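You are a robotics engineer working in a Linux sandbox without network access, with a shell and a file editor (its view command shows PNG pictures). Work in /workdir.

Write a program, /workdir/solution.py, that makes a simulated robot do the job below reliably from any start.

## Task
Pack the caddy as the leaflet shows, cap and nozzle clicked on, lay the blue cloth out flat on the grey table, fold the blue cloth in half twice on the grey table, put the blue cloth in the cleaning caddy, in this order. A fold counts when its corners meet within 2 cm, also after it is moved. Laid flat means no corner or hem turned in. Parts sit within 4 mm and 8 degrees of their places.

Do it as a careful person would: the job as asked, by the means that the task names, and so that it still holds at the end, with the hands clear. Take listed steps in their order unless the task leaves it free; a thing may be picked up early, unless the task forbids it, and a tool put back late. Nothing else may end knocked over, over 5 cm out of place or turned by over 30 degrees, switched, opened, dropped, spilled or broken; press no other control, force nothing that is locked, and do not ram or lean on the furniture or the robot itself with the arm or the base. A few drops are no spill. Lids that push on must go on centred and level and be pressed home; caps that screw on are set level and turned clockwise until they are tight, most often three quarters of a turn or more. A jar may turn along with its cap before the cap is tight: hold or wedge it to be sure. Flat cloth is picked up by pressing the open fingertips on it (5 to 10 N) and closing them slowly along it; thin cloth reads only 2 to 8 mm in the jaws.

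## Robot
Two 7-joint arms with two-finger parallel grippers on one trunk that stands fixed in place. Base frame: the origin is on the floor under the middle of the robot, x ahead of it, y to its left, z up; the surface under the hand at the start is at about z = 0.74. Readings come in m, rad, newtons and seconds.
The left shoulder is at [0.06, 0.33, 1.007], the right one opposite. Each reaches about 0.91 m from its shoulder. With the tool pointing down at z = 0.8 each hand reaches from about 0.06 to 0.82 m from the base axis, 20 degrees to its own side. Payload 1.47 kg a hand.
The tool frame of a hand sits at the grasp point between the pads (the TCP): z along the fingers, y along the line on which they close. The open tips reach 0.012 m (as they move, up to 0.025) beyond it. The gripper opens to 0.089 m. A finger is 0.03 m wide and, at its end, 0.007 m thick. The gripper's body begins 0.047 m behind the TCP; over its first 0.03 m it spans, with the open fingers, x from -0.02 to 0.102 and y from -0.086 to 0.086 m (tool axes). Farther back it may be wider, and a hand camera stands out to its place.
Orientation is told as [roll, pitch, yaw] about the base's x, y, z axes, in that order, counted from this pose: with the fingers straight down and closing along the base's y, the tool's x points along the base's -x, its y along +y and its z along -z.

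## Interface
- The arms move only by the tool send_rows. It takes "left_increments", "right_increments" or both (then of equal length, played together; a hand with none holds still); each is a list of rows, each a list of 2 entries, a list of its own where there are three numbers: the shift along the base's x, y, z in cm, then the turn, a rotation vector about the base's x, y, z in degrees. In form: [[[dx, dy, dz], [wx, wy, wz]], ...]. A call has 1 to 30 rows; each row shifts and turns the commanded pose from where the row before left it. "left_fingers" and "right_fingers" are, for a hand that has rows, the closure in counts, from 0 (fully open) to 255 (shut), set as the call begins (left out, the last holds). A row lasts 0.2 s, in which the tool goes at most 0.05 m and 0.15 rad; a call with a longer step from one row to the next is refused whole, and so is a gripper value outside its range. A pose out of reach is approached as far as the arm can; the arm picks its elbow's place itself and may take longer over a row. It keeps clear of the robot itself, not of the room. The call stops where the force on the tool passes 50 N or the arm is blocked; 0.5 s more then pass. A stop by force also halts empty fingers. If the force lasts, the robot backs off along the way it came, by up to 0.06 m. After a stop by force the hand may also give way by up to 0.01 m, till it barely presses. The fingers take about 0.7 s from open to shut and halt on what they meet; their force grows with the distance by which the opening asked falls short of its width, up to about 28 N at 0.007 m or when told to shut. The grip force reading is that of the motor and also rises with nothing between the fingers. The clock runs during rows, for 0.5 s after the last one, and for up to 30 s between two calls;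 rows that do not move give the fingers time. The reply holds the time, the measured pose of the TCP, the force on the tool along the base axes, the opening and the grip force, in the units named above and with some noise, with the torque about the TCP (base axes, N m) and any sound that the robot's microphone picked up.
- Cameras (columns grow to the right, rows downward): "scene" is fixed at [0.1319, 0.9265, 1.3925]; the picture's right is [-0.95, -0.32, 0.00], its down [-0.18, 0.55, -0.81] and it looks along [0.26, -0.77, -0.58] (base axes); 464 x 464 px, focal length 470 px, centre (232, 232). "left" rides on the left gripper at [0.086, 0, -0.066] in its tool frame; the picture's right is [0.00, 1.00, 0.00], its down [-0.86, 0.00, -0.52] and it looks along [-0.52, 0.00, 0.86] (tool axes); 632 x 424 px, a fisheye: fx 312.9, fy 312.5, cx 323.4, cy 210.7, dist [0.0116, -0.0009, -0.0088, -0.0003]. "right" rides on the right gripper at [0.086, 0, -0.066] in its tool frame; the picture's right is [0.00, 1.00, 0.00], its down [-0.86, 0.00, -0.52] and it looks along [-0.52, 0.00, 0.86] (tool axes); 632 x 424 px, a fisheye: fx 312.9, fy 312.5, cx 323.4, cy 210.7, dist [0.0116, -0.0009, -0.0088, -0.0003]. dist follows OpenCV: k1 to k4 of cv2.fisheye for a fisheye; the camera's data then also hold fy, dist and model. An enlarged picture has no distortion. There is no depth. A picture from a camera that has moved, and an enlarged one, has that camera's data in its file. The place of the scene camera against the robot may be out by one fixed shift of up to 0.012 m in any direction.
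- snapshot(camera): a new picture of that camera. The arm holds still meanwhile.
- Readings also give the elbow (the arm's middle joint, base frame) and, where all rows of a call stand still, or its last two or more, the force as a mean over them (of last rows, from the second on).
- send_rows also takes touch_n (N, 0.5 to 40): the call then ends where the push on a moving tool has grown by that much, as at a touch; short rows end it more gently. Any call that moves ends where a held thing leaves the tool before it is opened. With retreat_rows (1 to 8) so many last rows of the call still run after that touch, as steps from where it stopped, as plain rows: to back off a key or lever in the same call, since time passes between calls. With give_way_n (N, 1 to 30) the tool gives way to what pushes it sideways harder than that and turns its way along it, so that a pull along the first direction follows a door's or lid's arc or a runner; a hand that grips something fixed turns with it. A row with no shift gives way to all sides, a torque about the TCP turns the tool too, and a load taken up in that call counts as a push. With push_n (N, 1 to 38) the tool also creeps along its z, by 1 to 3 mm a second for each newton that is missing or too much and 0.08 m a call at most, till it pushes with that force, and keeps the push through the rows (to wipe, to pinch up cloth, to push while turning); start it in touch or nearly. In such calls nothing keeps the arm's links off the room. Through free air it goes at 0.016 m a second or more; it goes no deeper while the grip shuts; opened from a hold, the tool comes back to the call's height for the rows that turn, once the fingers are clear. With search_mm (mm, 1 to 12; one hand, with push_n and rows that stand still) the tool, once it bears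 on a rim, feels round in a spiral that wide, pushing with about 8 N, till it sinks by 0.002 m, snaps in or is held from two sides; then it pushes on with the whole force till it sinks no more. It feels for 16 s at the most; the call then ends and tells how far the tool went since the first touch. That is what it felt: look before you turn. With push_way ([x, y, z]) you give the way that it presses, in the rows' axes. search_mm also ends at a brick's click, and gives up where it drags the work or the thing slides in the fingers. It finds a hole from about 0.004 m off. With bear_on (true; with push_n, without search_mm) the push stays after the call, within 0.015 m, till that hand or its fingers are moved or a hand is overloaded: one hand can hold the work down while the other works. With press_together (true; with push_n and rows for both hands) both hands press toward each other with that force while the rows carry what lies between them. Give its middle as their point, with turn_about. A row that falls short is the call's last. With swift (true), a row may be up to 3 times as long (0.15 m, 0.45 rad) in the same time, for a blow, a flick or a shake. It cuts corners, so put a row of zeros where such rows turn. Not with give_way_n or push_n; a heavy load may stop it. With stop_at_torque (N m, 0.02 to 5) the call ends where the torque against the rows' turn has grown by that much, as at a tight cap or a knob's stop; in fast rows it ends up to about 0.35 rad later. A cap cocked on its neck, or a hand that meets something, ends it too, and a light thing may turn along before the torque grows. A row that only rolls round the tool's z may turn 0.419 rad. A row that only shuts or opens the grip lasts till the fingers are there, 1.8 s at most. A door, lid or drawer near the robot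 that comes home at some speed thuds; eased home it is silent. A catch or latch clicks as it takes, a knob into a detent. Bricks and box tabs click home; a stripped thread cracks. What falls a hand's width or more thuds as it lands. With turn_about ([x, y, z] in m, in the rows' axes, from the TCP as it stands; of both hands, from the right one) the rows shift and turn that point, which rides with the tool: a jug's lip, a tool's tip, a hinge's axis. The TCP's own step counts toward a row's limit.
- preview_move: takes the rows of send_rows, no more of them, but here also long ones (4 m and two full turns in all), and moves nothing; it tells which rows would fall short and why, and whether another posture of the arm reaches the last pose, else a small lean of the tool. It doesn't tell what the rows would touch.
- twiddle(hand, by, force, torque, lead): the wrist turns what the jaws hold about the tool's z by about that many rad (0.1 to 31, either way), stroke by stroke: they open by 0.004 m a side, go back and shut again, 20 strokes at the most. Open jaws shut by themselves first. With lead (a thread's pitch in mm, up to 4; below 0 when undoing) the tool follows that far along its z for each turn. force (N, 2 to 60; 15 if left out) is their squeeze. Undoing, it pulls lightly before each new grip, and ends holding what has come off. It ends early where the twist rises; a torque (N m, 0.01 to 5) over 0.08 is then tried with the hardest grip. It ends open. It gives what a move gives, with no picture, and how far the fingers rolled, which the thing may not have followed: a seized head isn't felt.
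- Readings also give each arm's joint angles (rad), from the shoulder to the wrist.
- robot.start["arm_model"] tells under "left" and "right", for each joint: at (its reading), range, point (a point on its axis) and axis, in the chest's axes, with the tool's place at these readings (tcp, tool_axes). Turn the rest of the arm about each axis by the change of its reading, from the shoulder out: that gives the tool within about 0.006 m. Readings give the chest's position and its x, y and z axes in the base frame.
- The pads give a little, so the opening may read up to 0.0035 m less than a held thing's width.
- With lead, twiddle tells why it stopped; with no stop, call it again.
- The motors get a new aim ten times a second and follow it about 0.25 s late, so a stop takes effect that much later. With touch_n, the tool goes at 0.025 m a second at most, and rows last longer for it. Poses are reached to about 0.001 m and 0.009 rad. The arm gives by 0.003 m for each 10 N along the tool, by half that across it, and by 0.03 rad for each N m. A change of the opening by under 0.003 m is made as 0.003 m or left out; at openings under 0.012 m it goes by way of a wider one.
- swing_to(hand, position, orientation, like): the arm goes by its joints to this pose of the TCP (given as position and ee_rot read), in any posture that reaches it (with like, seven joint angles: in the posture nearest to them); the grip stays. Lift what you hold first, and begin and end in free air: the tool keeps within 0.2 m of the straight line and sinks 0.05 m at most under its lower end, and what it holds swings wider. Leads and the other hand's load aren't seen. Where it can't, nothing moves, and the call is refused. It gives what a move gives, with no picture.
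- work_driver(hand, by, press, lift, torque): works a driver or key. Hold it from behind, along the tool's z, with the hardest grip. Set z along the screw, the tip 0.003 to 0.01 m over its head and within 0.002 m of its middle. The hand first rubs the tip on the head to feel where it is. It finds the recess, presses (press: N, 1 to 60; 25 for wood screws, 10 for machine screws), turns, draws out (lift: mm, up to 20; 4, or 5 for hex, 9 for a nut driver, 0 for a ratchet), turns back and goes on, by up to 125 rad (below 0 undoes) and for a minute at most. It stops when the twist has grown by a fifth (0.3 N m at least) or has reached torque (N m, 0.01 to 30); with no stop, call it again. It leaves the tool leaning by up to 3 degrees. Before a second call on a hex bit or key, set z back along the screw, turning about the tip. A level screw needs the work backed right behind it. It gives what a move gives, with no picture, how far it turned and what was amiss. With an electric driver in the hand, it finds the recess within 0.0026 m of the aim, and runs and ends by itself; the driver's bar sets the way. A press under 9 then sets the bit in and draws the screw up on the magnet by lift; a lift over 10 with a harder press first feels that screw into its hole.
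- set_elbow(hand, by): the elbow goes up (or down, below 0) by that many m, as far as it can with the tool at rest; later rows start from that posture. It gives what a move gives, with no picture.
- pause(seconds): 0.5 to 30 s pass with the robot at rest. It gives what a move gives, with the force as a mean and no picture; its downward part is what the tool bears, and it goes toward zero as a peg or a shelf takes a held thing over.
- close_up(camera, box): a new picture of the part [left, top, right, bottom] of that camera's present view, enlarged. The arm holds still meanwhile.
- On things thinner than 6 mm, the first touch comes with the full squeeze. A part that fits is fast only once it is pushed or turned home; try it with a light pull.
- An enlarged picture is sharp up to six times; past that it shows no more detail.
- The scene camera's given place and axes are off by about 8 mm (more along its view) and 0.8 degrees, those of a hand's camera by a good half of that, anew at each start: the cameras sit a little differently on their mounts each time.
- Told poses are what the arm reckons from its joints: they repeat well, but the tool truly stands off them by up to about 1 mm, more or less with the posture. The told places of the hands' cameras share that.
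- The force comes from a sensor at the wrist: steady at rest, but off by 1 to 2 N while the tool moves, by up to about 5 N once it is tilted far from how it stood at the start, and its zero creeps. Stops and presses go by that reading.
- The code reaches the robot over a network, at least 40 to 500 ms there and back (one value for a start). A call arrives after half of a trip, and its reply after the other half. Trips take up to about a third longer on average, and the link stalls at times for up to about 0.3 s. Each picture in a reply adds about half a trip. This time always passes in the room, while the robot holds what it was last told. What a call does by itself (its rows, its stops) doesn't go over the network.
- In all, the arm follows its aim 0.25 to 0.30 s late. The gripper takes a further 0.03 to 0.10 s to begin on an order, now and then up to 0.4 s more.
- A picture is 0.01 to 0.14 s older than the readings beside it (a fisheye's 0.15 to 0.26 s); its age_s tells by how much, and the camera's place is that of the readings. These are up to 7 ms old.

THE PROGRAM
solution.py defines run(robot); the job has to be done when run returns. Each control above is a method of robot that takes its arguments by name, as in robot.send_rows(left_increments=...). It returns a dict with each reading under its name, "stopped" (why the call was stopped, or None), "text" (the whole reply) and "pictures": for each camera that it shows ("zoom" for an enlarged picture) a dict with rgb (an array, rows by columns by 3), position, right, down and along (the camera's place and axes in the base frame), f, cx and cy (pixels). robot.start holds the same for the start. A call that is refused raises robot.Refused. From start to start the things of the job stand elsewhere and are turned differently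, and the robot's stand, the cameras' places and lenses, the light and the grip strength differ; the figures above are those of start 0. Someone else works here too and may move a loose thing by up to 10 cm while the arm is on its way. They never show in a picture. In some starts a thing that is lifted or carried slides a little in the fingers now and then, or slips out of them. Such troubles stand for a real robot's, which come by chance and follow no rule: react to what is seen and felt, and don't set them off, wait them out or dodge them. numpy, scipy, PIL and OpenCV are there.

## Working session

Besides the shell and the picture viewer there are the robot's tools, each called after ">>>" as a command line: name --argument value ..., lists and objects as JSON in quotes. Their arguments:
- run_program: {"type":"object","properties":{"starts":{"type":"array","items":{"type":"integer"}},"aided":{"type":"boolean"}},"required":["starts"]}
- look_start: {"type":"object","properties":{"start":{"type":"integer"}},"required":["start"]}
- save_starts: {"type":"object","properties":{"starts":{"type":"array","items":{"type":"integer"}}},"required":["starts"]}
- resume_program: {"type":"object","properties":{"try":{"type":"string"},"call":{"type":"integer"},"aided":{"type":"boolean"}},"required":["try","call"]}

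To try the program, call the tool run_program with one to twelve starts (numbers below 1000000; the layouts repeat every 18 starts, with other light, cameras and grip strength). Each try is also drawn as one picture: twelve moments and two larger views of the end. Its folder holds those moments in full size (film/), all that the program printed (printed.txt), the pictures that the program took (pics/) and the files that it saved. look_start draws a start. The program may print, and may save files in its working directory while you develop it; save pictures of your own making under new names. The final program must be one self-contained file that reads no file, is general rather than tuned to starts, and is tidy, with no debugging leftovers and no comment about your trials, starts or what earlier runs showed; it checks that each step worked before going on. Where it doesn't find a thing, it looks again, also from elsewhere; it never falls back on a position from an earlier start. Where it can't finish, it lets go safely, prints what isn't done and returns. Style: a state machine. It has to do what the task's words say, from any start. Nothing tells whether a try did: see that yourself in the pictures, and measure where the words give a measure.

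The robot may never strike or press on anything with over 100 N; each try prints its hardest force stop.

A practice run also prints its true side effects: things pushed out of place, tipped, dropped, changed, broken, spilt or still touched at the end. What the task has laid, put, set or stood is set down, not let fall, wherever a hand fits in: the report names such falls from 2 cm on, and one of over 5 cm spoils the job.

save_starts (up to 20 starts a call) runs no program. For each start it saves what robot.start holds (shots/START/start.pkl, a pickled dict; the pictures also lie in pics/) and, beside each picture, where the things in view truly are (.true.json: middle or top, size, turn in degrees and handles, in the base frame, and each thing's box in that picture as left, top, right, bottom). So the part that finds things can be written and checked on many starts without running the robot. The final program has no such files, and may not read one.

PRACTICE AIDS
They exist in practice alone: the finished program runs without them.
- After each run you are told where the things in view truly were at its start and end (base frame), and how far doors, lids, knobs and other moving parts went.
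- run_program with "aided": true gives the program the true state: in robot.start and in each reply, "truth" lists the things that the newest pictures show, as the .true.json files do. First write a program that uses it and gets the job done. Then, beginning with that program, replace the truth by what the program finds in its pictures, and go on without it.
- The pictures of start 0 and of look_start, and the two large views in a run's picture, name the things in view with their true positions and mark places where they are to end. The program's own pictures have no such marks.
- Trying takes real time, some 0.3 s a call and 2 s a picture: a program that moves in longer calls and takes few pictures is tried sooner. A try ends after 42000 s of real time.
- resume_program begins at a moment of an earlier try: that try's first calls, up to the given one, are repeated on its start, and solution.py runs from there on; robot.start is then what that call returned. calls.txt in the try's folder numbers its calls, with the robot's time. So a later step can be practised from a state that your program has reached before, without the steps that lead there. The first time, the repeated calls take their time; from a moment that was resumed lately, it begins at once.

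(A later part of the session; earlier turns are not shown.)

```bash
cd /workdir && sed -n 225,245p src/h_fold.py && cat src/d_room.py src/i_run.py && cat t/ed.py t/ld.py t/pl.py exp/rigid.py exp/fs.py exp/full.py
```

```text
        self.go(replace(self.hem, half=0.175).routes(LAYING[:1]), touch_n=2)
        self.hem.half = np.linalg.norm(self.body.at("left") - self.body.at("right")) / 2 - 0.002
        aside = SIDE.get(self.hem.short_hand, 0) * (self.hem.half - Hem.half)
        self.hem.middle = self.hem.middle + aside * self.hem.line
        return self.brush_out if tries > 2 and tries % 2 else self.draw_out

    def brush_out(self):
        """Drags the lower hem over the table on its other face, which opens a corner that stays turned under."""
        self.go(self.hem.routes(BRUSHING[:1] * 4), 0.035)
        self.go(self.hem.routes(BRUSHING[1:] + LAYING[:1] * 4), 0.03)
        return self.draw_out

    def draw_out(self):
        """Draws the hanging cloth out over the table, and lets its hem go."""
        self.go(self.hem.routes(LAYING), 0.035)
        self.let_cloth_go(HANDS, self.hem.out)
        self.cloth_centre, self.misleading = self.hem.middle, []
        return self.check_flat

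    def check_flat(self):
        self.quad = self.look_at_folded(0.24)


# ---------------------------------------------------------------- what stands in the way

CELL = 0.0025
GRID = np.dstack([*np.meshgrid(np.arange(440) * CELL - 0.1, np.arange(760) * CELL - 1.0), np.full((760, 440), TABLE)])


def to_cells(points):
    return (np.asarray(points)[..., :2] - GRID[0, 0, :2]) / CELL


def look_up(image, points):
    cells = np.clip(np.rint(to_cells(points)), 0, np.array(image.shape[::-1]) - 1).astype(int)
    return image[cells[..., 1], cells[..., 0]]


def paint(image, points, value):
    cv2.fillConvexPoly(image, cv2.convexHull(np.int32(16 * to_cells(points).reshape(-1, 2))), float(value), shift=4)
    return image


def widened(image, margin):
    width = 2 * round(margin / CELL) + 1
    shape = cv2.MORPH_ELLIPSE if width < 20 else cv2.MORPH_RECT
    return cv2.dilate(image, cv2.getStructuringElement(shape, (width, width)) if width > 3 else np.ones((3, 3)))


class Room:
    """What stands on the table, as far as it has been seen, and how high it reaches."""

    def __init__(self, shoulders):
        self.slabs, self.parts, self.packed = {}, {}, set()
        self.cloth, self.cloth_top = np.zeros(GRID.shape[:2], bool), TABLE + 0.075
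        x, y = GRID[..., 0], GRID[..., 1]
        basket, desk = 0.1 * ((x > 0.69) & (y < -0.2)), 0.2 * ((x > 0.6) & (y < -0.7))
        robot = 0.33 * ((x < 0.03) & (np.abs(y) < 0.4))
        self.fixed = np.float32(TABLE + np.max([basket, desk, robot], axis=0))
        for shoulder in shoulders:
            paint(self.fixed, shoulder + 0.07 * SPOKES, 0.92)

    def lay(self, laid):
        """Notes a slab's new place; the packed parts go along with the caddy."""
        old = self.slabs.get(laid.slab)
        for part in self.packed if laid.slab is CADDY else ():
            placed = self.parts[part]
            shift = laid.place(old.own(placed.centre)) - placed.centre
            self.parts[part] = placed.moved(shift * [1, 1, 0], turn((laid.yaw - old.yaw) * UP))
        self.slabs[laid.slab] = laid

    def doubt(self, placed):
        """How much it counts against a sighting that it is far from where the part was last seen, or from the board."""
        known = self.parts.get(placed.part, self.slabs.get(BOARD))
        return 0.0 if known is None else 0.6 * min(np.linalg.norm((placed.centre - known.centre)[:2]), 0.4) ** 1.5

    def floors(self):
        """The height of the table and of the wooden things on it."""
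        image = np.full(GRID.shape[:2], TABLE, np.float32)
        for slab, laid in self.slabs.items():
            paint(image, laid.place(slab.outline), slab.top)
            for hollow in slab.pockets + [[x, y, 0] + radius * SPOKES for x, y, radius in slab.holes]:
                paint(image, laid.place(hollow), HOLE_FLOOR)
        return image

    def supports(self, point, radius):
        """The heights that a part near that point may rest at."""
        around = point + radius * np.linspace(0, 1, 7)[:, None, None] * SPOKES
        heights = {round(float(height), 3) for height in np.unique(look_up(self.floors(), around))}
        return sorted(heights | (set(np.arange(TABLE + 0.01, self.cloth_top, 0.02)) if self.on_cloth(point) else set()))

    def on_cloth(self, point):
        return look_up(self.cloth, point + 0.03 * SPOKES).mean() > 0.45

    def bears(self, placed, within):
        """Whether there is something at the right height under the part's weight."""
        foot = placed.centre[2] - placed.part.rise(placed.axis)
        weight = placed.at(placed.part.length * (0.35 if placed.part is NOZZLE else 0.5))
        if placed.part is BRUSH and placed.axis[2] > 0.9 and abs(foot - HOLE_FLOOR) > 0.003:
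            return False
        return self.on_cloth(weight) or bool((np.abs(np.array(self.supports(weight, within)) - foot) < 0.003).any())

    def heights(self, but=(), leaflet_from=0.74, with_cloth=True):
        leaflet = TABLE + np.clip(1.4 * (GRID[..., 0] - leaflet_from), 0, 0.3) * (GRID[..., 1] < 0.27)
        inward = CELL * cv2.distanceTransform(np.uint8(self.cloth), cv2.DIST_L2, 5)
        cloth = np.minimum(TABLE + 0.004 * self.cloth + 1.5 * inward, self.cloth_top if with_cloth else TABLE)
        image = np.float32(np.max([self.floors(), self.fixed, leaflet, cloth], axis=0))
        for slab, laid in self.slabs.items():
            if slab.pegs:
                paint(image, min(laid.place(slab.pegs), key=lambda peg: peg[0]) + 0.004 * SPOKES, slab.top + 0.009)
        for rings in (placed.rings() for part, placed in self.parts.items() if part not in but):
            for pair in zip(rings, rings[1:]):
                image = np.maximum(image, paint(np.zeros_like(image), np.array(pair), np.max(pair, axis=(0, 1))[2]))
        return image

    def hides(self, view, but=None):
        """Where the packed parts stand in a picture."""
        covers = [self.parts[part].cover(view) for part in self.packed if part is not but]
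        width = 2 * round(0.002 / view.grain(view.on_level(view.size / 2, TABLE))) + 1
        return cv2.dilate(np.uint8(np.any(covers + [0 * view.fingers], axis=0)), np.ones((width, width))) > 0

    def see_cloth(self, view):
        level = GRID + 0.015 * UP
        shown = view.sample(view.fingers, level) < 0.5
        blue = np.uint8(view.sample(view.coloured("blue") & view.on_table, level) > 0.5)
        self.cloth[shown] = cv2.morphologyEx(blue, cv2.MORPH_OPEN, np.ones((3, 3)))[shown] > 0


def box_points(xs, ys, zs, spacing):
    return np.array(list(product(*(np.linspace(a, b, int(abs(b - a) / spacing) + 2) for a, b in (xs, ys, zs)))))


def hand_shape(narrow, wide):
    """Points on the fingers and on the rest of the hand, in the tool frame, over a range of openings."""
    tip, inner, outer = tip_length(narrow), narrow / 2, wide / 2
    fingers = box_points((-0.015, 0.015), (inner, outer + 0.0075), (tip - 0.04, tip), 0.009)
    rest = np.r_[box_points((-0.02, 0.02), (outer, outer + 0.042), (-0.075, tip - 0.046), 0.02),
                 box_points((-0.02, 0.102), (0.0, 0.025), (-0.09, -0.047), 0.024),
                 box_points((-0.038, 0.038), (0.0, 0.05), (-0.15, -0.08), 0.026),
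                 box_points((-0.042, 0.042), (0.0, 0.04), (-0.29, -0.17), 0.03)]
    return tuple(np.r_[points, points * [1, -1, 1]] for points in (fingers, rest))


class Obstacles:
    """Heights round the table, widened by several margins, and how far a hand keeps above them."""

    def __init__(self, heights):
        self.maps = {margin: widened(heights, margin) for margin in (0.0025, 0.008, 0.02, 0.045)}

    def above(self, points, margin):
        return (points[..., 2] - look_up(self.maps[margin], points)).min(-1)

    def clearance(self, p, R, points, margin):
        """For each pose, the least height over the obstacles of points that ride with the tool."""
        return self.above(p[:, None] + points @ R.transpose(0, 2, 1), margin)

    def arm_clearance(self, arm, q):
        """The least height over the obstacles of the forearm and of the wrist with its motors."""
        _, _, joints, axes = arm.forward(np.nan_to_num(q))
        wrist, across = joints[:, 5], 0.08 * axes[:, 5]
        ends = (joints[:, 3], wrist), (joints[:, 6] - 0.06 * axes[:, 6], wrist), (wrist - across, wrist + across)
        return self.above(np.concatenate([np.linspace(*pair, 4, axis=1) for pair in ends], axis=1), 0.045) - 0.055


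def run(robot):
    job = Folder(robot)
    state = job.look_round
    try:
        while state is not None:
            state = state()
    except (GiveUp, robot.Refused) as reason:
        job.let_everything_go()
        print(f"Stopped: {reason}. Not done: {'; '.join(STEPS[job.steps_done:])}.")
def sub(f,a,b,n=1):
    s=open(f).read(); assert s.count(a)>=1,(f,a); open(f,'w').write(s.replace(a,b) if n==0 else s.replace(a,b,n))
def func(f,name,new):
    """replace a def (method or function) by new text"""
    import re
    s=open(f).read(); m=re.search(r'^( *)def %s\('%name,s,re.M); assert m,(f,name); ind=len(m.group(1)); lines=s[m.start():].split('\n'); k=1
    while k<len(lines) and (not lines[k].strip() or len(lines[k])-len(lines[k].lstrip())>ind): k+=1
    while not lines[k-1].strip(): k-=1
    open(f,'w').write(s[:m.start()]+new.strip('\n')+'\n'+'\n'.join(lines[k:]))
A,B,C,D,E,F,G,H=['/workdir/src/'+n+'.py' for n in('a_base','b_sight','c_parts','d_room','e_plan','f_cloth','g_pack','h_fold')]
import sys,glob,json,pickle,os,time
for _f in sorted(glob.glob('/workdir/src/[a-f]_*.py')):
    if 'old' not in _f: exec(compile(open(_f).read(),_f,'exec'))
np.set_printoptions(precision=4,suppress=True,linewidth=200)
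def shots(run):
    calls=[]; last=None
    for c in pickle.load(open(f'/workdir/runs/{run}/calls.pkl','rb')):
        if 'left_position' in c[3]: last=c[3]
        if c[1] in('snapshot','close_up'): calls.append((c[0],c[1],c[2],{**(last or {}),**c[3]}))
    files=[f for f in sorted(glob.glob(f'/workdir/runs/{run}/pics/*.png'),key=lambda f:int(os.path.basename(f).split('_')[0])) if not os.path.basename(f).startswith('000_')]
    out=[]
    for c,f in zip(calls,files):
        d=json.load(open(f[:-4]+'.json')); d['rgb']=cv2.imread(f)[:,:,::-1].copy(); h=c[2]['camera']; r=c[3]
        pose=None if h=='scene' else (np.array(r[h+'_position']),Rotation.from_euler('xyz',r[h+'_ee_rot']).as_matrix()@TOOL_DOWN)
        out.append(dict(pic=d,hand=h,pose=pose,file=f,reading=r,n=c[0],args=c[2]))
    return out
def sample(img,px):
    px=np.asarray(px,np.float32); sh=px.shape[:-1]; p=px.reshape(-1,sh[-1],2)
    return cv2.remap(img,p[...,0],p[...,1],cv2.INTER_LINEAR,borderMode=cv2.BORDER_REPLICATE).reshape(sh+img.shape[2:])
CAM=np.array([.0864,0,-.066])
def corrected(s,m):
    v=View(s['pic']); R=s['pose'][1]; v.origin=v.origin+R@m[:3]; v.axes=v.axes@turn(R@m[3:6]).T
    if len(m)>6: v.focal=v.focal*(1+m[6])
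    return v

def calibrated(run,cache={}):
    S=shots(run); out={}
    for h in HANDS:
        own=[s for s in S if s['hand']==h]; grey=table_grey(View(own[0]['pic']))
        m0=rough_mount(View(own[0]['pic'],own[0]['pose'],grey=grey)); m,met=fine_mount([s['pic'] for s in own[3:5]],own[3]['pose'],m0,grey); out[h]=(m0,m,met,grey)
        for s in own: s['view']=View(s['pic'],s['pose'],m,grey)
    return S,out
NAMES=['screen spray','air blower','spray cap','blower nozzle','keyboard brush']
def partviews(S):
    out={n:[] for n in NAMES}; k=-1
    for s in S[10:]:
        if s['hand']=='right': k+=1
        else: out[NAMES[k]].append(s)
    return out
def load20(st):
    f=f'/workdir/t/c{st}.pkl'; S=shots(f'020_start{st}')
    if not os.path.exists(f): pickle.dump(calibrated(f'020_start{st}')[1],open(f,'wb'))
    o=pickle.load(open(f,'rb'))
    for s in S: s['view']=View(s['pic'],s['pose'],o[s['hand']][1],o[s['hand']][3])
    return S,pickle.load(open(f'/workdir/runs/020_start{st}/T.pkl','rb'))
PN=dict(zip(NAMES,(SPRAY,BLOWER,CAP,NOZZLE,BRUSH)))
def overlay(v,p,size=500,margin=25):
    im=np.uint8(np.clip(v.rgb*140,0,255))[:,:,::-1].copy(); P,N=p.outline(v); off,fall=edge_offsets(v,p.part.edge_image(v,p.cover(v)),P,N,.0015)
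    px=v.pixels(P); a=v.pixels(p.rings()).reshape(-1,2); lo,hi=a.min(0)-margin,a.max(0)+margin; w=(hi-lo).max(); lo=(lo+hi)/2-w/2; k=size/w
    im=cv2.warpAffine(im,np.float32([[k,0,-lo[0]*k],[0,k,-lo[1]*k]]),(size,size))
    for q,o,f in zip(px,off,fall): cv2.circle(im,tuple(np.int32((q-lo)*k+.5)),1,(255,255,255) if abs(o)<.0003 and f>.05 else (255,0,255) if f>.05 else (255,128,0),-1)
    return im
def tile(ims,cols,f='/workdir/v/a.png'):
    ims=ims+[0*ims[0]]*(-len(ims)%cols); cv2.imwrite(f,np.vstack([np.hstack(ims[i:i+cols]) for i in range(0,len(ims),cols)]))
def views(run):
    """call number -> (View, truth dict)"""
    V=pickle.load(open(f'/workdir/runs/{run}/views.pkl','rb')); S={s['n']:s for s in shots(run)}; out={}
    for n,h,tool,gap,m,g,T in V:
        v=View(S[n]['pic'],tool,m,g,gap); v.file=S[n]['file']; v.hand=h; out[n]=(v,{t['name']:t for t in (T or []) if 'centre' in t})
    return out
def plain(v,size=400):
    im=np.uint8(np.clip(v.rgb*140,0,255))[:,:,::-1].copy(); k=size/max(im.shape[:2]); im=cv2.resize(im,None,fx=k,fy=k,interpolation=cv2.INTER_AREA)
    return cv2.copyMakeBorder(im,0,size-im.shape[0],0,size-im.shape[1],cv2.BORDER_CONSTANT)
def label(im,t): cv2.putText(im,str(t),(3,14),0,.5,(0,0,0),3); cv2.putText(im,str(t),(3,14),0,.5,(255,255,255),1); return im
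exec(open('/workdir/t/ld.py').read())
SH=np.array([[.06,.33,1],[.06,-.33,1]])
class Rb: start=pickle.load(open('/workdir/shots/0/start.pkl','rb'))
def desc(h): return 'j%.1f az%d ln%d c%.2f%s'%(h.q[3],np.degrees(azimuth_of(np.cross(UP,-h.R[:,1])))%360,np.degrees(np.arctan2(h.R[2,0],-h.R[2,2])),h.cost,'' if h.opening-.015>t.grip.width(part) else ' TIGHT')
for st in [int(a) for a in sys.argv[1:]] or range(18):
    f=f'/workdir/t/room{st}.pkl'; room=Room(SH)
    if not os.path.exists(f):
        for slab,vs in((CADDY,(S[1],S[3])),(BOARD,(S[0],S[2]))):
            room.slabs[slab]=max((fit_slab(spot_slab(slab,s['view'],room),s['view'],s['view'].fingers) for s in vs),key=lambda l:l.score)
        for s in S[:4]: room.see_cloth(s['view'])
        P={}
        for n,vs in partviews(S).items():
            c=np.array(T[n]['centre']); p=max((pin_down(m,s['view'],room) for s in vs for m in spot(PN[n],s['view'],room,near=c)[:2]),key=lambda p:p.score-50*np.linalg.norm(p.centre-c)); P[n]=(p.centre,p.axis)
        pickle.dump(([(l.centre,l.yaw) for l in room.slabs.values()],room.cloth,P),open(f,'wb'))
    L,room.cloth,P=pickle.load(open(f,'rb')); room.slabs={s:Laid(s,*l) for s,l in zip((CADDY,BOARD),L)}; room.parts={PN[n]:Placed(PN[n],*v) for n,v in P.items()}
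    b=Body(Rb); print('layout',st)
    for part in PARTS:
        t0=time.time(); pl=Planner(b,room,part); placed=room.parts[part]; line='  %s t%d'%(part.name,np.degrees(placed.tilt))
        for k in range(3):
            t=pl.plan(placed,1-k/2)
            if t is None: line+=' NO PLAN'; break
            line+=' || %s g%d %.2f: %s > %s'%(t.hand[0],np.degrees(t.grip.slant),t.cost,desc(t.pick),desc(t.place))+('' if t.final else ' @%.2f,%.2f'%tuple(t.target.centre[:2]))
            if t.final: break
            placed=t.target
        print(line,'%.1fs'%(time.time()-t0)); room.parts[part]=pl.seat; room.packed.add(part)
_c2=Body.call
_BP=[None]
def _watch(self,name,**k):
    r=_c2(self,name,**k); t=truth('parts board',r) if 'truth' in r else None
    if t:
        now=np.r_[t['centre'][:2],t['yaw']/300]
        if _BP[0] is not None and np.abs(now-_BP[0]).max()>.004: say('   #%d BOARD MOVED'%_N[0],t['centre'],t['yaw'],'L',self.at('left'),self.force('left'))
        _BP[0]=now
    return r
Body.call=_watch
def experiment(robot):
    j=Folder(robot); drive2(j,j.look_round,'after_packing')
_fs=Packer.see_seat
_forced=set()
def _force_seat(s,v):
    r=_fs(s,v)
    if START in (136,139,141) and s.part not in _forced:
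        _forced.add(s.part); say('      FORCED find_seat'); return False
    return r
Packer.see_seat=_force_seat
CLOTHLIM[:]=[5,340]
def experiment(robot):
    j=Folder(robot); drive2(j,j.look_round)
```

```bash
cd /workdir && cat src/f_cloth.py
```

```text
# ---------------------------------------------------------------- the cloth

CLOTH_SIDE, CLOTH_LEVEL, INSET = 0.35, TABLE + 0.002, 0.018


@dataclass
class Pinch:
    """A place on a hem: the hem's direction from there to the other hand's place, its outward normal, and how much it
    looks like a hem that lies flat. The hand's camera points to the other hand at a corner, elsewhere away from it."""
    point: np.ndarray
    along: np.ndarray
    out: np.ndarray
    score: float
    at_corner: bool

    def pose(self, gap=0.04, outside=0.005):
        """Fingers astride the hem, the outer one on the table, and a little way in from a corner."""
        p = self.point + INSET * self.at_corner * self.along - (gap / 2 - outside) * self.out
        return at_height(p, LOW), tool_axes(azimuth_of(self.along if self.at_corner else -self.along))


@dataclass
class Corner:
    """A corner of the cloth's outline: the two edges that leave it, clockwise and counter-clockwise round the cloth,
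    and how much it looks like a corner of the hem that lies flat."""
    point: np.ndarray
    edges: np.ndarray
    score: float = 1.0

    @property
    def outward(self):
        return -unit(self.edges.sum(0))

    def pinch(self, direction):
        """The place beside the corner on that one of its edges which runs most nearly that way."""
        along = self.edges[(self.edges @ direction).argmax()]
        out = np.cross(along, UP) * np.sign(np.cross(along, UP) @ self.outward)
        return Pinch(self.point, along, out, self.score, True)


def fit_line(points):
    """A point on the best line through the points, and its direction from the first to the last."""
    middle = points.mean(0)
    along = np.linalg.svd(points - middle, full_matrices=False)[2][0]
    return middle, along if along @ (points[-1] - points[0]) > 0 else -along


def meeting_point(first, second):
    (a, along_a), (b, along_b) = first, second
    return a + along_a * np.cross(b - a, along_b)[2] / (np.cross(along_a, along_b)[2] or 1e-9)


class Outline:
    """The cloth's outline in a picture, laid on the table: counter-clockwise, a point to the millimetre."""

    def __init__(self, view, level=CLOTH_LEVEL):
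        self.view = view
        blue = cv2.morphologyEx(np.uint8(view.coloured("blue") & ~view.fingers), cv2.MORPH_OPEN, np.ones((3, 3)))
        contours = cv2.findContours(blue, cv2.RETR_EXTERNAL, cv2.CHAIN_APPROX_NONE)[0]
        pixels = max(contours, key=cv2.contourArea, default=np.zeros((1, 1, 2), int))[:, 0]
        unseen = cv2.dilate(np.uint8(np.pad(view.fingers, 1, constant_values=True)), np.ones((9, 9)))[1:-1, 1:-1]
        points = np.c_[view.on_level(gaussian_filter1d(np.float64(pixels), 1.5, axis=0, mode="wrap"), level),
                       unseen[pixels[:, 1], pixels[:, 0]]]
        area = cv2.contourArea(np.float32(points[:, :2]), oriented=True)
        points = np.r_[points, points[:1]][::1 if area > 0 else -1]
        walked = np.r_[0, np.cumsum(np.minimum(np.linalg.norm(np.diff(points[:, :2], axis=0), axis=1), 0.01))]
        millimetres = np.arange(0, walked[-1] + 1e-9, 0.001)
        points = np.column_stack([np.interp(millimetres, walked, column) for column in points.T])
        self.points, self.seen, self.area = points[:, :3], points[:, 3] < 0.5, abs(area)

    def stretch(self, start, first, last):
        """The points from so many millimetres along the outline to so many, either way."""
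        steps = (start + np.arange(first, last, np.sign(last - first))) % len(self.points)
        return self.points[steps][self.seen[steps]]

    def unevenness(self, points):
        """How much the cloth's shade varies over those points; creases and ridges make it vary."""
        shade = self.view.sample(self.view.rgb[..., 2], points)
        shade = shade[shade > 0]
        return shade.std() / shade.mean() if len(shade) else 1.0

    def hem_at(self, index, spin):
        """The place at that point for a hand that comes along the outline counter-clockwise (1) or clockwise (-1)."""
        points = self.stretch(index, -25 * spin, 40 * spin)
        if len(points) < 45:
            return None
        middle, ahead = fit_line(points)
        out = spin * np.cross(ahead, UP)
        point = middle + (self.points[index % len(self.points)] - middle) @ ahead * ahead
        offsets = np.array(list(product(np.linspace(-0.02, 0.02, 6), np.linspace(-0.04, -0.004, 6))))
        score = 1 - np.abs((points - middle) @ out).max() / 0.005 - 4 * self.unevenness(point + offsets @ [ahead, out])
        return Pinch(point, -ahead, out, score, False)

    def corner_at(self, index, near=4, far=22):
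        sides = [self.stretch(index, way * near, way * far) for way in (-1, 1)]
        if min(len(side) for side in sides) < 0.4 * (far - near):
            return None
        lines = [fit_line(side) for side in sides]
        point, edges = meeting_point(*lines), np.array([along for _, along in lines])
        runs = []
        for way, along in zip((-1, 1), edges):
            away = self.stretch(index, way * near, way * 120) - point
            astray = np.abs(np.cross(away, along)[:, 2]) > 0.0012 + 0.08 * (away @ along)
            runs.append(away[np.r_[astray, True].argmax() - 1] @ along * ~astray[0])
        blunt = np.linalg.norm(self.points[index] - point) - 2 * self.view.grain(point)
        shares = np.array(list(product(np.linspace(0.004, 0.03, 6), repeat=2)))
        uneven = self.unevenness(point + shares[shares.sum(1) < 0.045] @ edges)
        score = (1 - abs(angle(*edges) - np.pi / 2) / 0.6 - max(blunt, 0) / 0.004 - 4 * uneven
                 - np.clip(1 - np.array(runs) / 0.045, 0, 1).sum())
        return Corner(point, edges, score)

    @cached_property
    def corners(self):
        """The places where the outline turns by about a right angle, the best first."""
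        before, after = (unit(way * (np.roll(self.points, -9 * way, 0) - self.points)) for way in (-1, 1))
        turning = np.arctan2(np.cross(before, after)[:, 2], (before * after).sum(1)) * self.seen
        peaks = np.flatnonzero((turning > 0.75) & (turning == maximum_filter1d(turning, 21, mode="wrap")))
        found = [self.corner_at(index) for index in peaks]
        return sorted((corner for corner in found if corner and corner.score > -2), key=lambda corner: -corner.score)

    def index_of(self, point):
        return int(np.linalg.norm(self.points - point, axis=1).argmin())

    def hollow(self, start, length):
        """How deep the deepest bay is in a stretch of the outline; a free hem has none."""
        points = np.float32(self.stretch(start, 0, length)[::5, :2])
        hull = cv2.convexHull(points)
        return max((cv2.pointPolygonTest(hull, (float(x), float(y)), True) for x, y in points), default=1.0)

    def corner_near(self, point, outward, within):
        """The best corner near that point which faces about that way."""
        near = [corner for corner in self.corners
                if np.linalg.norm((corner.point - point)[:2]) < within and angle(corner.outward, outward) < 0.7]
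        return max(near, key=lambda corner: corner.score - 25 * np.linalg.norm((corner.point - point)[:2]),
                   default=None)

    def pinch_near(self, expected, within):
        """The same kind of place to pinch as the expected one, near it and turned about the same way."""
        if expected.at_corner:
            corner = (self.corner_near(expected.point, expected.out - expected.along, within)
                      or self.square_corner(Corner(expected.point, np.array([expected.along, -expected.out])), 0.015))
            return corner and corner.pinch(expected.along)
        seen = self.hem_at(self.index_of(expected.point), int(np.sign(np.cross(expected.along, expected.out)[2])))
        fits = seen and np.linalg.norm(seen.point - expected.point) < within and angle(seen.out, expected.out) < 0.5
        return seen if fits else None

    def square_corner(self, expected, within):
        """Where two straight sides would meet near the expected corner, whether or not its tip is curled."""
        near = np.linalg.norm(self.points - expected.point, axis=1) < within + 0.03
        tip = int(np.where(near, self.points @ expected.outward, -9).argmax())
        corner = self.corner_at(tip, 20, 60) if near.any() else None
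        fits = corner and np.linalg.norm(corner.point - expected.point) < within and abs(np.dot(*corner.edges)) < 0.3
        return corner if fits else None

    def distance_to(self, point):
        return np.linalg.norm(self.points - point, axis=1).min()

    @cached_property
    def quad(self):
        """The outline taken as four straight sides, if it is all in view."""
        if self.area < 0.01 or self.seen.mean() < 0.9:
            return None
        box = cv2.boxPoints(cv2.minAreaRect(np.float32(self.points[:, :2])))
        ends = np.sort([(self.points[:, :2] @ way).argmax() for way in box - box.mean(0)])
        lengths = (np.roll(ends, -1) - ends) % len(self.points)
        sides = [self.stretch(end, 3, max(length - 3, 4)) for end, length in zip(ends, lengths)]
        if min(len(side) for side in sides) < 60:
            return None
        lines = [fit_line(side[len(side) // 8:-len(side) // 8]) for side in sides]
        points = np.array([meeting_point(lines[i - 1], lines[i]) for i in range(4)])
        dents = [np.cross(along, side - middle)[:, 2].max() for side, (middle, along) in zip(sides, lines)]
        return Quad(points, self.points[ends], np.array(dents))


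@dataclass
class Quad:
    """Four sides, counter-clockwise: where they meet, the outline's tips there, and how far each is dented."""
    points: np.ndarray
    tips: np.ndarray
    dents: np.ndarray

    @property
    def centre(self):
        return self.points.mean(0)

    @property
    def lengths(self):
        return np.linalg.norm(np.roll(self.points, -1, 0) - self.points, axis=1)

    def corner(self, direction):
        """The corner that lies most nearly that way from the middle."""
        i = int((unit(self.points - self.centre) @ direction).argmax())
        return Corner(self.points[i], unit(self.points[[i - 1, (i + 1) % 4]] - self.points[i]))

    def normal(self, direction):
        """The outward normal of the side that faces most nearly that way."""
        normals = unit(np.cross(np.roll(self.points, -1, 0) - self.points, UP))
        return normals[(normals @ direction).argmax()]

    def pinches(self, out):
        """The hands' places at the two ends of the side with that normal."""
        line = np.cross(out, UP)
        return {hand: self.corner(out + side * line).pinch(-side * line) for hand, side in SIDE.items()}

    def skew(self, out):
        """How far the side with that normal is shifted against the opposite one, towards the left hand's end."""
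        left, right = (pinch.point for pinch in self.pinches(out).values())
        far_right, far_left = (pinch.point for pinch in self.pinches(-out).values())
        return (left + right - far_left - far_right) @ unit(far_left - far_right) / 2

    def measures(self, long, short, within):
        """Whether the sides are straight and of those lengths."""
        expected = np.array([long, short] * 2)
        off = min(np.abs(self.lengths - sides).max() for sides in (expected, expected[::-1]))
        return off < within and self.dents.max() < 0.6 * within

    def is_flat(self, within):
        """A hem that is turned in shortens two sides; a corner that is turned in leaves a dent."""
        full_sized = self.lengths.min() > CLOTH_SIDE - within and self.lengths.max() < CLOTH_SIDE + 0.02
        return full_sized and self.dents.max() < within


# ---------------------------------------------------------------- how to handle the cloth

HANG, LOW = 1.12, TABLE + 0.0275
LAYING = [(-0.2335, HANG), (-0.2335, 1.1), (-0.18, 1.076), (-0.135, 1.058), (-0.1, 1.038), (0.0915, 0.82),
          (0.1315, 0.804)]
BRUSHING = [(0.1, HANG + 0.005), (0.1, 1.096), (0.07, 1.078), (0.0, 1.066), (-0.1, 1.05), (-0.16, 1.04), (-0.2, 1.09)]
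HALVING = [(0.065, HANG + 0.005), (0.062, 1.096), (0.035, 1.078), (-0.04, 1.066), (-0.075, 1.052), (-0.11, 1.03),
           (-0.2, 0.915), (-0.16, 0.885), (-0.12, 0.845)]
TAKE_FROM_SIDE, TAKE_APART, OVERHANG = 0.014, 0.127, 0.019
STOWING = [(-0.141, 1.15), (-0.141, 1.04), (-0.141, 0.99), (-0.111, 0.965), (-0.061, 0.93), (0.055, 0.818),
           (0.083, 0.794)]


@dataclass
class Hem:
    """A hem stretched between the hands: a point that its middle passes over, the direction to the left hand,
    its outward normal, half the distance between the hands, and the hand, if any, that holds it short of a corner."""
    middle: np.ndarray
    line: np.ndarray
    out: np.ndarray
    half: float = 0.157
    short_hand: str = None

    def poses(self, along, z):
        """Both hands' poses at that distance outward and that height; they lean forward where the reach is long."""
        poses = {}
        for hand, side in SIDE.items():
            p = at_height(self.middle + side * self.half * self.line + along * self.out, z)
            reaching = np.clip(2.5 * (np.hypot(p[0], p[1] - 0.33 * side) - 0.6) + z - HANG, 0, 0.4)
            camera = side * self.line * (1 if hand == self.short_hand else -1)
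            poses[hand] = p, turn([0, -reaching, 0]) @ tool_axes(azimuth_of(camera))
        return poses

    def routes(self, stations):
        return {hand: [self.poses(*station)[hand] for station in stations] for hand in HANDS}

    def border(self, first, last):
        """Points over the ground that the cloth covers between two stations."""
        points = box_points((first, last), (-self.half - 0.018, self.half + 0.018), (0, 0), 0.02)
        return self.middle + points @ [self.out, self.line, UP]


def hands_apart(poses):
    """The least distance between the two hands while they pinch."""
    left, right = (p + hand_shape(0.0, 0.05)[1] @ R.T for p, R in poses.values())
    return np.linalg.norm(left[:, None] - right, axis=-1).min()


def holding_poses(pinches):
    """The hands' poses once both have pinched; and the hand, if the places are so close that one is needed,
    that goes first and draws its corner back to make room."""
    poses, first = {hand: pinches[hand].pose() for hand in HANDS}, "right" if pinches["right"].at_corner else "left"
    if hands_apart(poses) > 0.04:
        return poses, None
    p, R = poses[first]
    return poses | {first: (p - 0.04 * pinches[first].along + 0.03 * UP, R)}, first


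def wheeling(starts, ends):
    """Routes that take both hands from one pair of poses to another, wheeling round the point between them."""
    middles = [(poses["left"][0] + poses["right"][0]) / 2 for poses in (starts, ends)]
    spans = [(poses["left"][0] - poses["right"][0]) / 2 for poses in (starts, ends)]
    swing = (azimuth_of(spans[1]) - azimuth_of(spans[0]) + np.pi) % (2 * np.pi) - np.pi
    routes = {hand: [] for hand in HANDS}
    for share, (hand, side) in product(np.linspace(0, 1, 7)[1:], SIDE.items()):
        half = np.interp(share, (0, 1), np.linalg.norm(spans, axis=1)) * heading(azimuth_of(spans[0]) + share * swing)
        R = turn(share * rotvec(ends[hand][1] @ starts[hand][1].T)) @ starts[hand][1]
        routes[hand].append((middles[0] + share * (middles[1] - middles[0]) + side * half, R))
    return routes


def hoisting(poses, hem):
    """Routes from the table up to where the cloth hangs before it is laid out."""
    lifted = {hand: (p + 0.05 * UP, R) for hand, (p, R) in poses.items()}
    return {hand: [lifted[hand]] + route for hand, route in wheeling(lifted, hem.poses(*LAYING[0])).items()}


def peeling(poses, centre, strip):
    """Routes that peel the flat cloth off the table by a hem, and bring it to where it hangs before the first fold."""
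    span = poses["left"][0] - poses["right"][0]
    line, half = unit(at_height(span, 0)), np.linalg.norm(span) / 2
    lifted = Hem(centre, line, np.cross(UP, line), half)
    to_middle_line = -centre[1] * lifted.out[1]
    rising = lifted.routes([(0.07, 1.0), (max(to_middle_line, 0.04), HANG + 0.01)])
    hanging = replace(strip, half=half).poses(*HALVING[0])
    turning = wheeling({hand: route[-1] for hand, route in rising.items()}, hanging)
    return {hand: [(p + 0.03 * UP, R)] + rising[hand] + turning[hand] for hand, (p, R) in poses.items()}


def by_tip(tip, R, gap, side):
    """The tool's place when the end of the pad on that side is at the tip."""
    return tip - tip_length(gap) * R[:, 2] - gap / 2 * R[:, 1] * np.sign(R[:, 1] @ side)


def side_by_side(corner, end, open_side):
    """For each hand, its place on the end of a strip and its camera's direction, away from the other hand."""
    first = "left" if open_side[1] > 0 else "right"
    return {first: (corner - TAKE_FROM_SIDE * open_side, open_side),
            other(first): (corner - (TAKE_FROM_SIDE + TAKE_APART) * open_side, -open_side)}


def under_edge(x, y, z, lean=30, gap=0.08):
    """The right hand's pose, leaning over the table's edge by so many degrees, with its lower pad's end there."""
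    R = turn([0, -np.radians(lean), 0]) @ tool_axes(-np.pi / 2)
    return by_tip(np.array([x, y, z]), R, gap, -heading(0)), R


class ClothPlanner:
    """Chooses where on the table the cloth is handled, and from which side."""

    def __init__(self, body, room):
        self.arms, self.room = body.arms, room
        heights = room.heights(with_cloth=False)
        self.obstacles = Obstacles(heights)
        bare = np.uint8((heights < TABLE + 0.004) & (GRID[..., 0] < FAR_EDGE - 0.05))
        inside, outside = (cv2.distanceTransform(mask, cv2.DIST_L2, 5) for mask in (bare, 1 - bare))
        self.free = CELL * (inside - outside)

    def has_room(self, p, R, gap):
        """For each pose, whether the hand keeps clear of what stands on the table."""
        fingers, rest = hand_shape(0.0, gap)
        return ((self.obstacles.clearance(p + 0.004 * UP, R, fingers, 0.0025) > 0)
                & (self.obstacles.clearance(p, R, rest, 0.008) > 0))

    def free_run(self, p, R, shifts):
        """How many of those shifts, from the first on, a hand that is open to pinch can make."""
        return int(np.r_[self.has_room(p + shifts, np.array([R] * len(shifts)), 0.04), False].argmin())

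    def ease(self, options, gap=0.05, apart=0.0):
        """For each option, a route for each hand in it: the joints' slack, less where a hand comes too near something
        or the arms too near each other; below zero it can't be done."""
        eases, spines = [], []
        for hand in options[0]:
            p, R = (np.array(column) for column in zip(*(pose for option in options for pose in option[hand])))
            q = self.arms[hand].postures(p, R)
            slack = np.minimum(self.arms[hand].slack(q), 0.3)
            ease = np.where(self.has_room(p, R, gap), slack, -0.5).reshape(len(options), -1)
            wraps = (np.abs(np.diff(q[:, 6].reshape(ease.shape), axis=1)) > np.pi).any(1)
            eases.append(np.where(wraps, -0.5, ease.min(1)))
            spines.append(self.arms[hand].spine(q))
        if len(spines) == 2:
            distances = np.linalg.norm(spines[0][:, :, None] - spines[1][:, None], axis=-1)
            eases.append(8 * (distances.reshape(len(options), -1).min(1) - apart))
        return np.min(eases, axis=0)

    def room_for(self, points):
        return float(look_up(self.free, points).min())

    def flat_place(self, way):
        """Where to lay the cloth, away from the robot (1) or towards it (-1), and how much room it has there."""
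        hems = [Hem(np.array([x, y, TABLE]), heading(yaw + np.pi / 2), way * heading(yaw)) for x, y, yaw in
                product(np.arange(0.43, 0.545, 0.01), np.arange(-0.13, 0.17, 0.005), np.radians(range(-24, 25, 6)))]
        rooms = np.array([self.room_for(hem.border(-0.19, 0.18)) for hem in hems])
        merits = np.minimum(rooms, 0.035) - [0.08 * abs(hem.middle[0] - 0.46) + 0.03 * abs(hem.middle[1])
                                             + 0.015 * abs(hem.line[0]) for hem in hems]
        best = np.argsort(-merits)[:60]
        eases = self.ease([hems[i].routes(LAYING[::2] + [(0.185, 0.804)]) for i in best])
        i = best[np.argmax(merits[best] + 0.04 * eases - (eases < 0.03))]
        return hems[i], rooms[i]

    def strip_place(self):
        """Where the open side of the once folded cloth is to lie, so that the hands can then work side by side on it
        and push it to where the right hand can reach under the table's edge."""
        hems = []
        turns = np.radians(range(66, 85, 3))
        for x, y, turned in product(np.arange(0.41, 0.48, 0.015), np.arange(-0.09, 0.15, 0.015), turns):
            out = -heading(turned)
            hems.append(Hem(np.array([x, y, TABLE]) + CLOTH_SIDE / 4 * out, heading(turned + np.pi / 2), out))
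        exits = np.array([hem.middle + (NEAR_EDGE - hem.middle[0]) / hem.line[0] * hem.line for hem in hems])
        rooms = np.array([self.room_for(np.r_[hem.border(-0.2, 0.05), np.linspace(point, point - 0.19 * hem.out, 10)])
                          for hem, point in zip(hems, exits)])
        merits = 8 * np.minimum(rooms, 0.03) - 5 * np.maximum(-0.04 - exits[:, 1], 0)
        best = np.argsort(-merits, kind="stable")[:max((merits > 0.12).sum(), 30)]
        hems = [hems[i] for i in best]
        halving = self.ease([hem.routes(HALVING[:1] + HALVING[4::2] + [(0.01, 0.81)]) for hem in hems], apart=0.15)
        quartering = self.ease([{hand: [(at_height(place + along * hem.line, z), tool_axes(azimuth_of(camera)))
                                        for along, z in ((-0.18, LOW), (0, 0.89), (0.19, LOW + 0.01))]
                                 for hand, (place, camera) in side_by_side(hem.middle, hem.line, hem.out).items()}
                                for hem in hems])
        return hems[np.argmax(np.minimum(halving, quartering) + merits[best])]

    def side_to_lift(self, quad, strip):
        """The normal of the hem for the first fold. A cloth is never quite square: the hem should be one whose skew
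        leaves the lower layer standing out at the strip's far end, where the second fold takes both layers."""
        near, right, left = (quad.normal(heading(azimuth)) for azimuth in (np.pi, -np.pi / 2, np.pi / 2))
        if quad.skew(near) > -0.002:
            return near
        options = []
        for out in (right, left):
            poses = {hand: pinch.pose() for hand, pinch in quad.pinches(out).items()}
            options.append({hand: [poses[hand]] + route for hand, route in peeling(poses, quad.centre, strip).items()})
        return (near, right, left)[np.argmax([0.02, *np.minimum(self.ease(options, 0.04, 0.11), 0.09)])]

    def stowing(self):
        """The right hand's poses that draw the cloth, hanging by its open corner, along a diagonal of the caddy's tray,
        and the way that it goes. The cloth lands the same way up as it lay, or its layers would slide apart."""
        caddy, options = self.room.slabs[CADDY], []
        tray = caddy.place(CADDY.pockets[0].mean(0))
        for tilt, across in product(np.radians([33, 22, 10]), (1, -1)):
            way = unit(caddy.place([across, -1, 0]) - caddy.centre)
            start, aside = tray - (0.044 - 0.066 * tilt) * np.cross(UP, way), 0.027 * unit(tray - caddy.centre)
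            R = tool_axes(azimuth_of(way) + np.pi / 2, tilt)
            route = [(at_height(start + along * way + aside * (along < 0), z), R) for along, z in STOWING]
            options.append((route, way))
        eases = self.ease([{"right": route} for route, _ in options], 0.03)
        return options[int(np.argmax(np.minimum(eases, 0.15)))]
```

```bash
cd /workdir && grep -n -i -E "nozzle|NO PLAN|make_room|BOARD MOVED" runs/059_start138/log.txt | head -60; cat exp/c1.py | head -120
```

```text
6:      parts brush s0.48 [0.5116 0.304  0.802 ] t0.0 ERR[-0.4  1.   0. ] T0 | nozzle s0.65 [0.4315 0.266  0.7639] t100.0 ERR[ 7.5  0.  17.9] T100 | blower s0.88 [0.7323 0.1952 0.766 ] t82.6 ERR[ 1.3  0.2 -0. ] T83 | cap s0.92 [0.6523 0.3241 0.755 ] t180.0 ERR[  4.3   6.1 -18. ] T0 | spray s0.65 [0.5656 0.4264 0.7583] t90.0 ERR[-1.4 -1.6 -0.7] T90
7:      parts brush s0.48 [0.5116 0.304  0.802 ] t0.0 ERR[-0.4  1.   0. ] T0 | nozzle s0.77 [0.4223 0.2683 0.7459] t100.0 ERR[-1.7  2.3 -0.1] T100 | blower s0.75 [0.708  0.2129 0.766 ] t82.6 ERR[-23.   17.9  -0. ] T83 | cap s0.91 [0.6573 0.3194 0.755 ] t180.0 ERR[  9.3   1.4 -18. ] T0 | spray s0.84 [0.5664 0.4261 0.7583] t90.0 ERR[-0.6 -1.9 -0.7] T90
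28:      parts brush s0.48 [0.5116 0.3038 0.802 ] t0.0 ERR[-0.4  0.8  0. ] T0 | nozzle s0.76 [0.4223 0.2704 0.7639] t100.0 ERR[-1.7  4.4 17.9] T100 | blower s0.73 [0.7076 0.2128 0.766 ] t82.6 ERR[-23.4  17.8  -0. ] T83 | cap s0.92 [0.6469 0.3198 0.773 ] t180.0 ERR[-1.1  1.8  0. ] T0
46:      parts nozzle s0.64 [0.4333 0.2655 0.7639] t100.0 ERR[ 9.3 -0.5 17.9] T100 | blower s0.89 [0.7322 0.1951 0.766 ] t82.6 ERR[ 1.2  0.1 -0. ] T83 | cap s0.91 [0.6507 0.325  0.755 ] t0.0 ERR[  2.7   7.  -18. ] T0
75:      parts cap s0.91 [0.6507 0.3251 0.755 ] t0.0 ERR[  2.7   7.1 -18. ] T0 | nozzle s0.63 [0.4303 0.2668 0.7639] t100.0 ERR[ 6.3  0.8 17.9] T100
77:      plan NO PLAN
99:#99 t=223.0 real=305 FIND_PART nozzle | l [ 0.3264 -0.3647  0.9102] gap 88.6
101:      parts nozzle s0.75 [0.4233 0.2706 0.7639] t100.0 ERR[-0.7  4.6 17.9] T100
102:#101 t=229.4 real=312 REACH_FOR_PART nozzle | l [0.3799 0.3305 1.0581] gap 88.6
105:#104 t=233.7 real=322 FIND_PART nozzle | l [0.4346 0.2678 0.8505] gap 88.6
107:      parts nozzle s0.75 [0.4239 0.2707 0.7639] t100.0 ERR[-0.1  4.7 17.9] T100
108:#106 t=237.9 real=326 REACH_FOR_PART nozzle | l [0.3795 0.3299 1.0598] gap 88.6
111:#110 t=247.6 real=337 FIND_PART nozzle | l [0.4298 0.2461 0.8483] gap 88.6
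113:      parts nozzle s0.75 [0.4231 0.2681 0.7459] t100.0 ERR[-0.9  2.1 -0.1] T100
114:#112 t=255.6 real=343 REACH_FOR_PART nozzle | l [0.3803 0.3302 1.0597] gap 88.6
115:      plan NO PLAN
116:      see nozzle s0.96 [0.4227 0.2654 0.7459] t100.0 ERR[-1.3 -0.6 -0.1] T100
117:      plan NO PLAN
118:#114 t=259.0 real=348 MAKE_ROOM nozzle | l [0.4048 0.2679 0.8883] gap 88.6
119:#118 t=268.4 real=358 FIND_PART nozzle | l [0.4676 0.2454 0.8313] gap 0.0
121:      parts nozzle s0.52 [0.4252 0.2669 0.7459] t100.0 ERR[ 1.2  0.9 -0.1] T100
122:#120 t=270.8 real=362 REACH_FOR_PART nozzle | l [0.3807 0.3305 1.0595] gap 88.9
123:      plan NO PLAN
125:#123 t=275.7 real=371 FIND_PART nozzle | l [0.4917 0.0205 0.889 ] gap 88.9
127:      parts nozzle s0.61 [0.4227 0.2635 0.7459] t100.0 ERR[-1.3 -2.5 -0.1] T100
129:      parts nozzle s0.61 [0.4261 0.2636 0.7459] t100.0 ERR[ 2.1 -2.4 -0.1] T100
130:#128 t=293.9 real=392 REACH_FOR_PART nozzle | l [0.2504 0.6396 1.0191] gap 88.9
131:GIVEUP dev limit {'reach the spray': 1, 'pick up the spray': 1, 'carry the spray': 1, 'seat the spray': 1, 'find the brush': 1, 'reach the brush': 1, 'pick up the brush': 1, 'carry the brush': 1, 'seat the brush': 1, 'find the blower': 1, 'reach the blower': 2, 'pick up the blower': 2, 'carry the blower': 2, 'move the blower on': 1, 'seat the blower': 1, 'find the cap': 1, 'reach the cap': 2, 'pick up the cap': 1, 'carry the cap': 1, 'seat the cap': 1, 'find the nozzle': 5, 'reach the nozzle': 4, 'get at the nozzle': 1}
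def ti(v): return np.round(1000*np.asarray(v)).astype(int)
def CT():
    t=truth('blue cloth'); return (np.array(t['own_corners']),t) if t else (None,None)
def cloth_line():
    C,t=CT()
    if C is None: return ''
    d=lambda i,j:np.linalg.norm(C[i]-C[j]); sp=max(d(i,j) for i in range(4) for j in range(4))
    s='open %.2f top %d '%(t['lies_open'],1000*(t['top_z']-.74))
    if sp<.1: m=at_height(C.mean(0),C[:,2].min()); return s+'SPREAD xy %d 3d %d %s at %s'%(1000*max(np.linalg.norm((p-q)[:2]) for p in C for q in C),1000*sp,ti(C-m).tolist(),ti(m))
    for a,b,c,e in((0,3,1,2),(0,1,3,2)):
        if d(a,b)+d(c,e)<.15: return s+'MISS %d %d %s %s'%(1000*d(a,b),1000*d(c,e),ti(C[b]-C[a]),ti(C[e]-C[c]))
    return s+'C %s'%ti(C-[0,0,.74]).tolist()
def cerr(c):
    C,t=CT()
    if c is None: return 'None'
    if C is None: return '?'
    e=np.linalg.norm((C-c.point)[:,:2],axis=1); return ('C%d%s'%(e.argmin(),ti(c.point-C[e.argmin()])[:2]) if e.min()<.025 else '--')+' s%.2f'%c.score
def _quad(s,q,*a): say('      quad',None if q is None else 'len %s dents %s tips %s %s'%(ti(q.lengths),ti(q.dents),ti(np.linalg.norm(q.tips-q.points,axis=1)),[cerr(Corner(p,0,0))[:-6] for p in q.points]),'#%d'%_N[0])
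wrap(Folder,'look_at_folded',_quad)
wrap(Folder,'holds_cloth',lambda s,r,hs:say('      holds',[(h[0],round(1000*s.body.gap(h),1),round(float(s.body.at(h)[2]),4)) for h in hs]))
wrap(ClothPlanner,'strip_place',lambda s,r,*a:say('      strip',r.middle-.087*r.out,'turn %d'%np.degrees(azimuth_of(-r.out))))
wrap(ClothPlanner,'stowing',lambda s,r,*a:say('      stow way %d own %s cam %d ease %.2f'%(np.degrees(azimuth_of(r[1])),np.sign(s.room.slabs[CADDY].own(s.room.slabs[CADDY].centre+r[1]))[:2],np.degrees(azimuth_of(r[0][0][1][:,0])),s.ease([{'right':r[0]}],.04)[0])))
CLOTHLIM=[4,260]
def drive2(job,state,stop=None):
    try:
        while state and state.__name__!=stop:
            b=job.body; n=state.__name__
            if n=='after_packing': job.t0=b.reading['time_s']
            if hasattr(job,'t0'):
                say('#%d t=%.0f real=%.0f %s'%(_N[0],b.reading['time_s'],time.time()-_T0,n.upper()),'gaps %.1f %.1f apart %d'%(1000*b.gap('left'),1000*b.gap('right'),1000*np.linalg.norm(b.at('left')-b.at('right'))),cloth_line())
                if b.reading['time_s']-job.t0>CLOTHLIM[1] or job.attempts['find two corners of the cloth']>CLOTHLIM[0]: raise GiveUp('dev limit')
            else:
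                h=job.trip.hand if job.trip else 'left'
                say('#%d t=%.1f real=%.0f %s %s | %s %s gap %.1f'%(_N[0],b.reading['time_s'],time.time()-_T0,n.upper(),getattr(job.part,'name',''),h[0],b.at(h),1000*b.gap(h)))
                if b.reading['time_s']>LIMIT[0] or sum(job.attempts.values())>LIMIT[1] or any(v>LIMIT[2] for k,v in job.attempts.items() if k.startswith('find')):
                    say('GIVEUP dev limit',dict(job.attempts)); print('RIGID LIMIT',job.part.name)
                    if job.held is not None: raise GiveUp('holding')
                    state=job.after_packing; continue
            try: state=state()
            except GiveUp as e:
                if hasattr(job,'t0'): raise
                say('GIVEUP',e); print('GIVEUP',e); state=job.after_packing
    except GiveUp as e: say('GIVEUP',e); print('GIVEUP',e)
    finally: pickle.dump(_VIEWS,open('views.pkl','wb'))
    print(len(job.room.packed),'packed',job.steps_done,'done t=%.0f'%job.body.reading['time_s'],cloth_line()[:60])
class ClothOnly(Folder):
    def next_part(self): return self.after_packing
wrap(Outline,'square_corner',lambda s,r,*a:say('      square',cerr(r),'blunt %d'%(1000*s.distance_to(r.point)) if r else '',cloth_line()[14:],'#%d'%_N[0]))
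wrap(Worker,'confirm_slab',lambda s,r,sl,*a:hasattr(s,'t0') and say('      confirm',r,'%.2f'%s.room.slabs[sl].score,s.room.slabs[sl].centre,(truth('cleaning caddy') or {}).get('centre')))
def rep(j,tag): say('      REP',tag,'gap %.1f z %.3f'%(1000*j.body.gap('right'),j.body.at('right')[2]),cloth_line())
wrap(Folder,'see_pinch',lambda s,r,h,*a:say('      pinch',h,cerr(r),'#%d'%_N[0]))
def _ch(s,r,pl,o):
    al=sorted([*s.whole_hems(o),*s.part_hems(o)],key=lambda h:-h[0])
    say('      choose',r.__name__,[(h[0],cerr(p),'' if p.at_corner else 'P') for h,p in s.pinches.items()],*(['out %d'%np.degrees(azimuth_of(s.hem.out)),ti(s.hem.middle)[:2]] if s.hem else []),'#%d'%_N[0],'top',*['%.2f/%d %s %s;'%(m,w,cerr(p['left'])[:2],cerr(p['right'])[:2]) for m,w,p,_ in al[:3]])
wrap(Folder,'choose_hem',_ch)
wrap(Folder,'see_overhang',lambda s,r,e:say('      overhang',None if r is None else ti(r)[:2],'expected',ti(e)[:2],'tip',ti(s.body.at('right')-under_edge(.194,0,.7205)[0]),'C',ti(CT()[0]).tolist() if CT()[0] is not None else '','#%d'%_N[0]))
```

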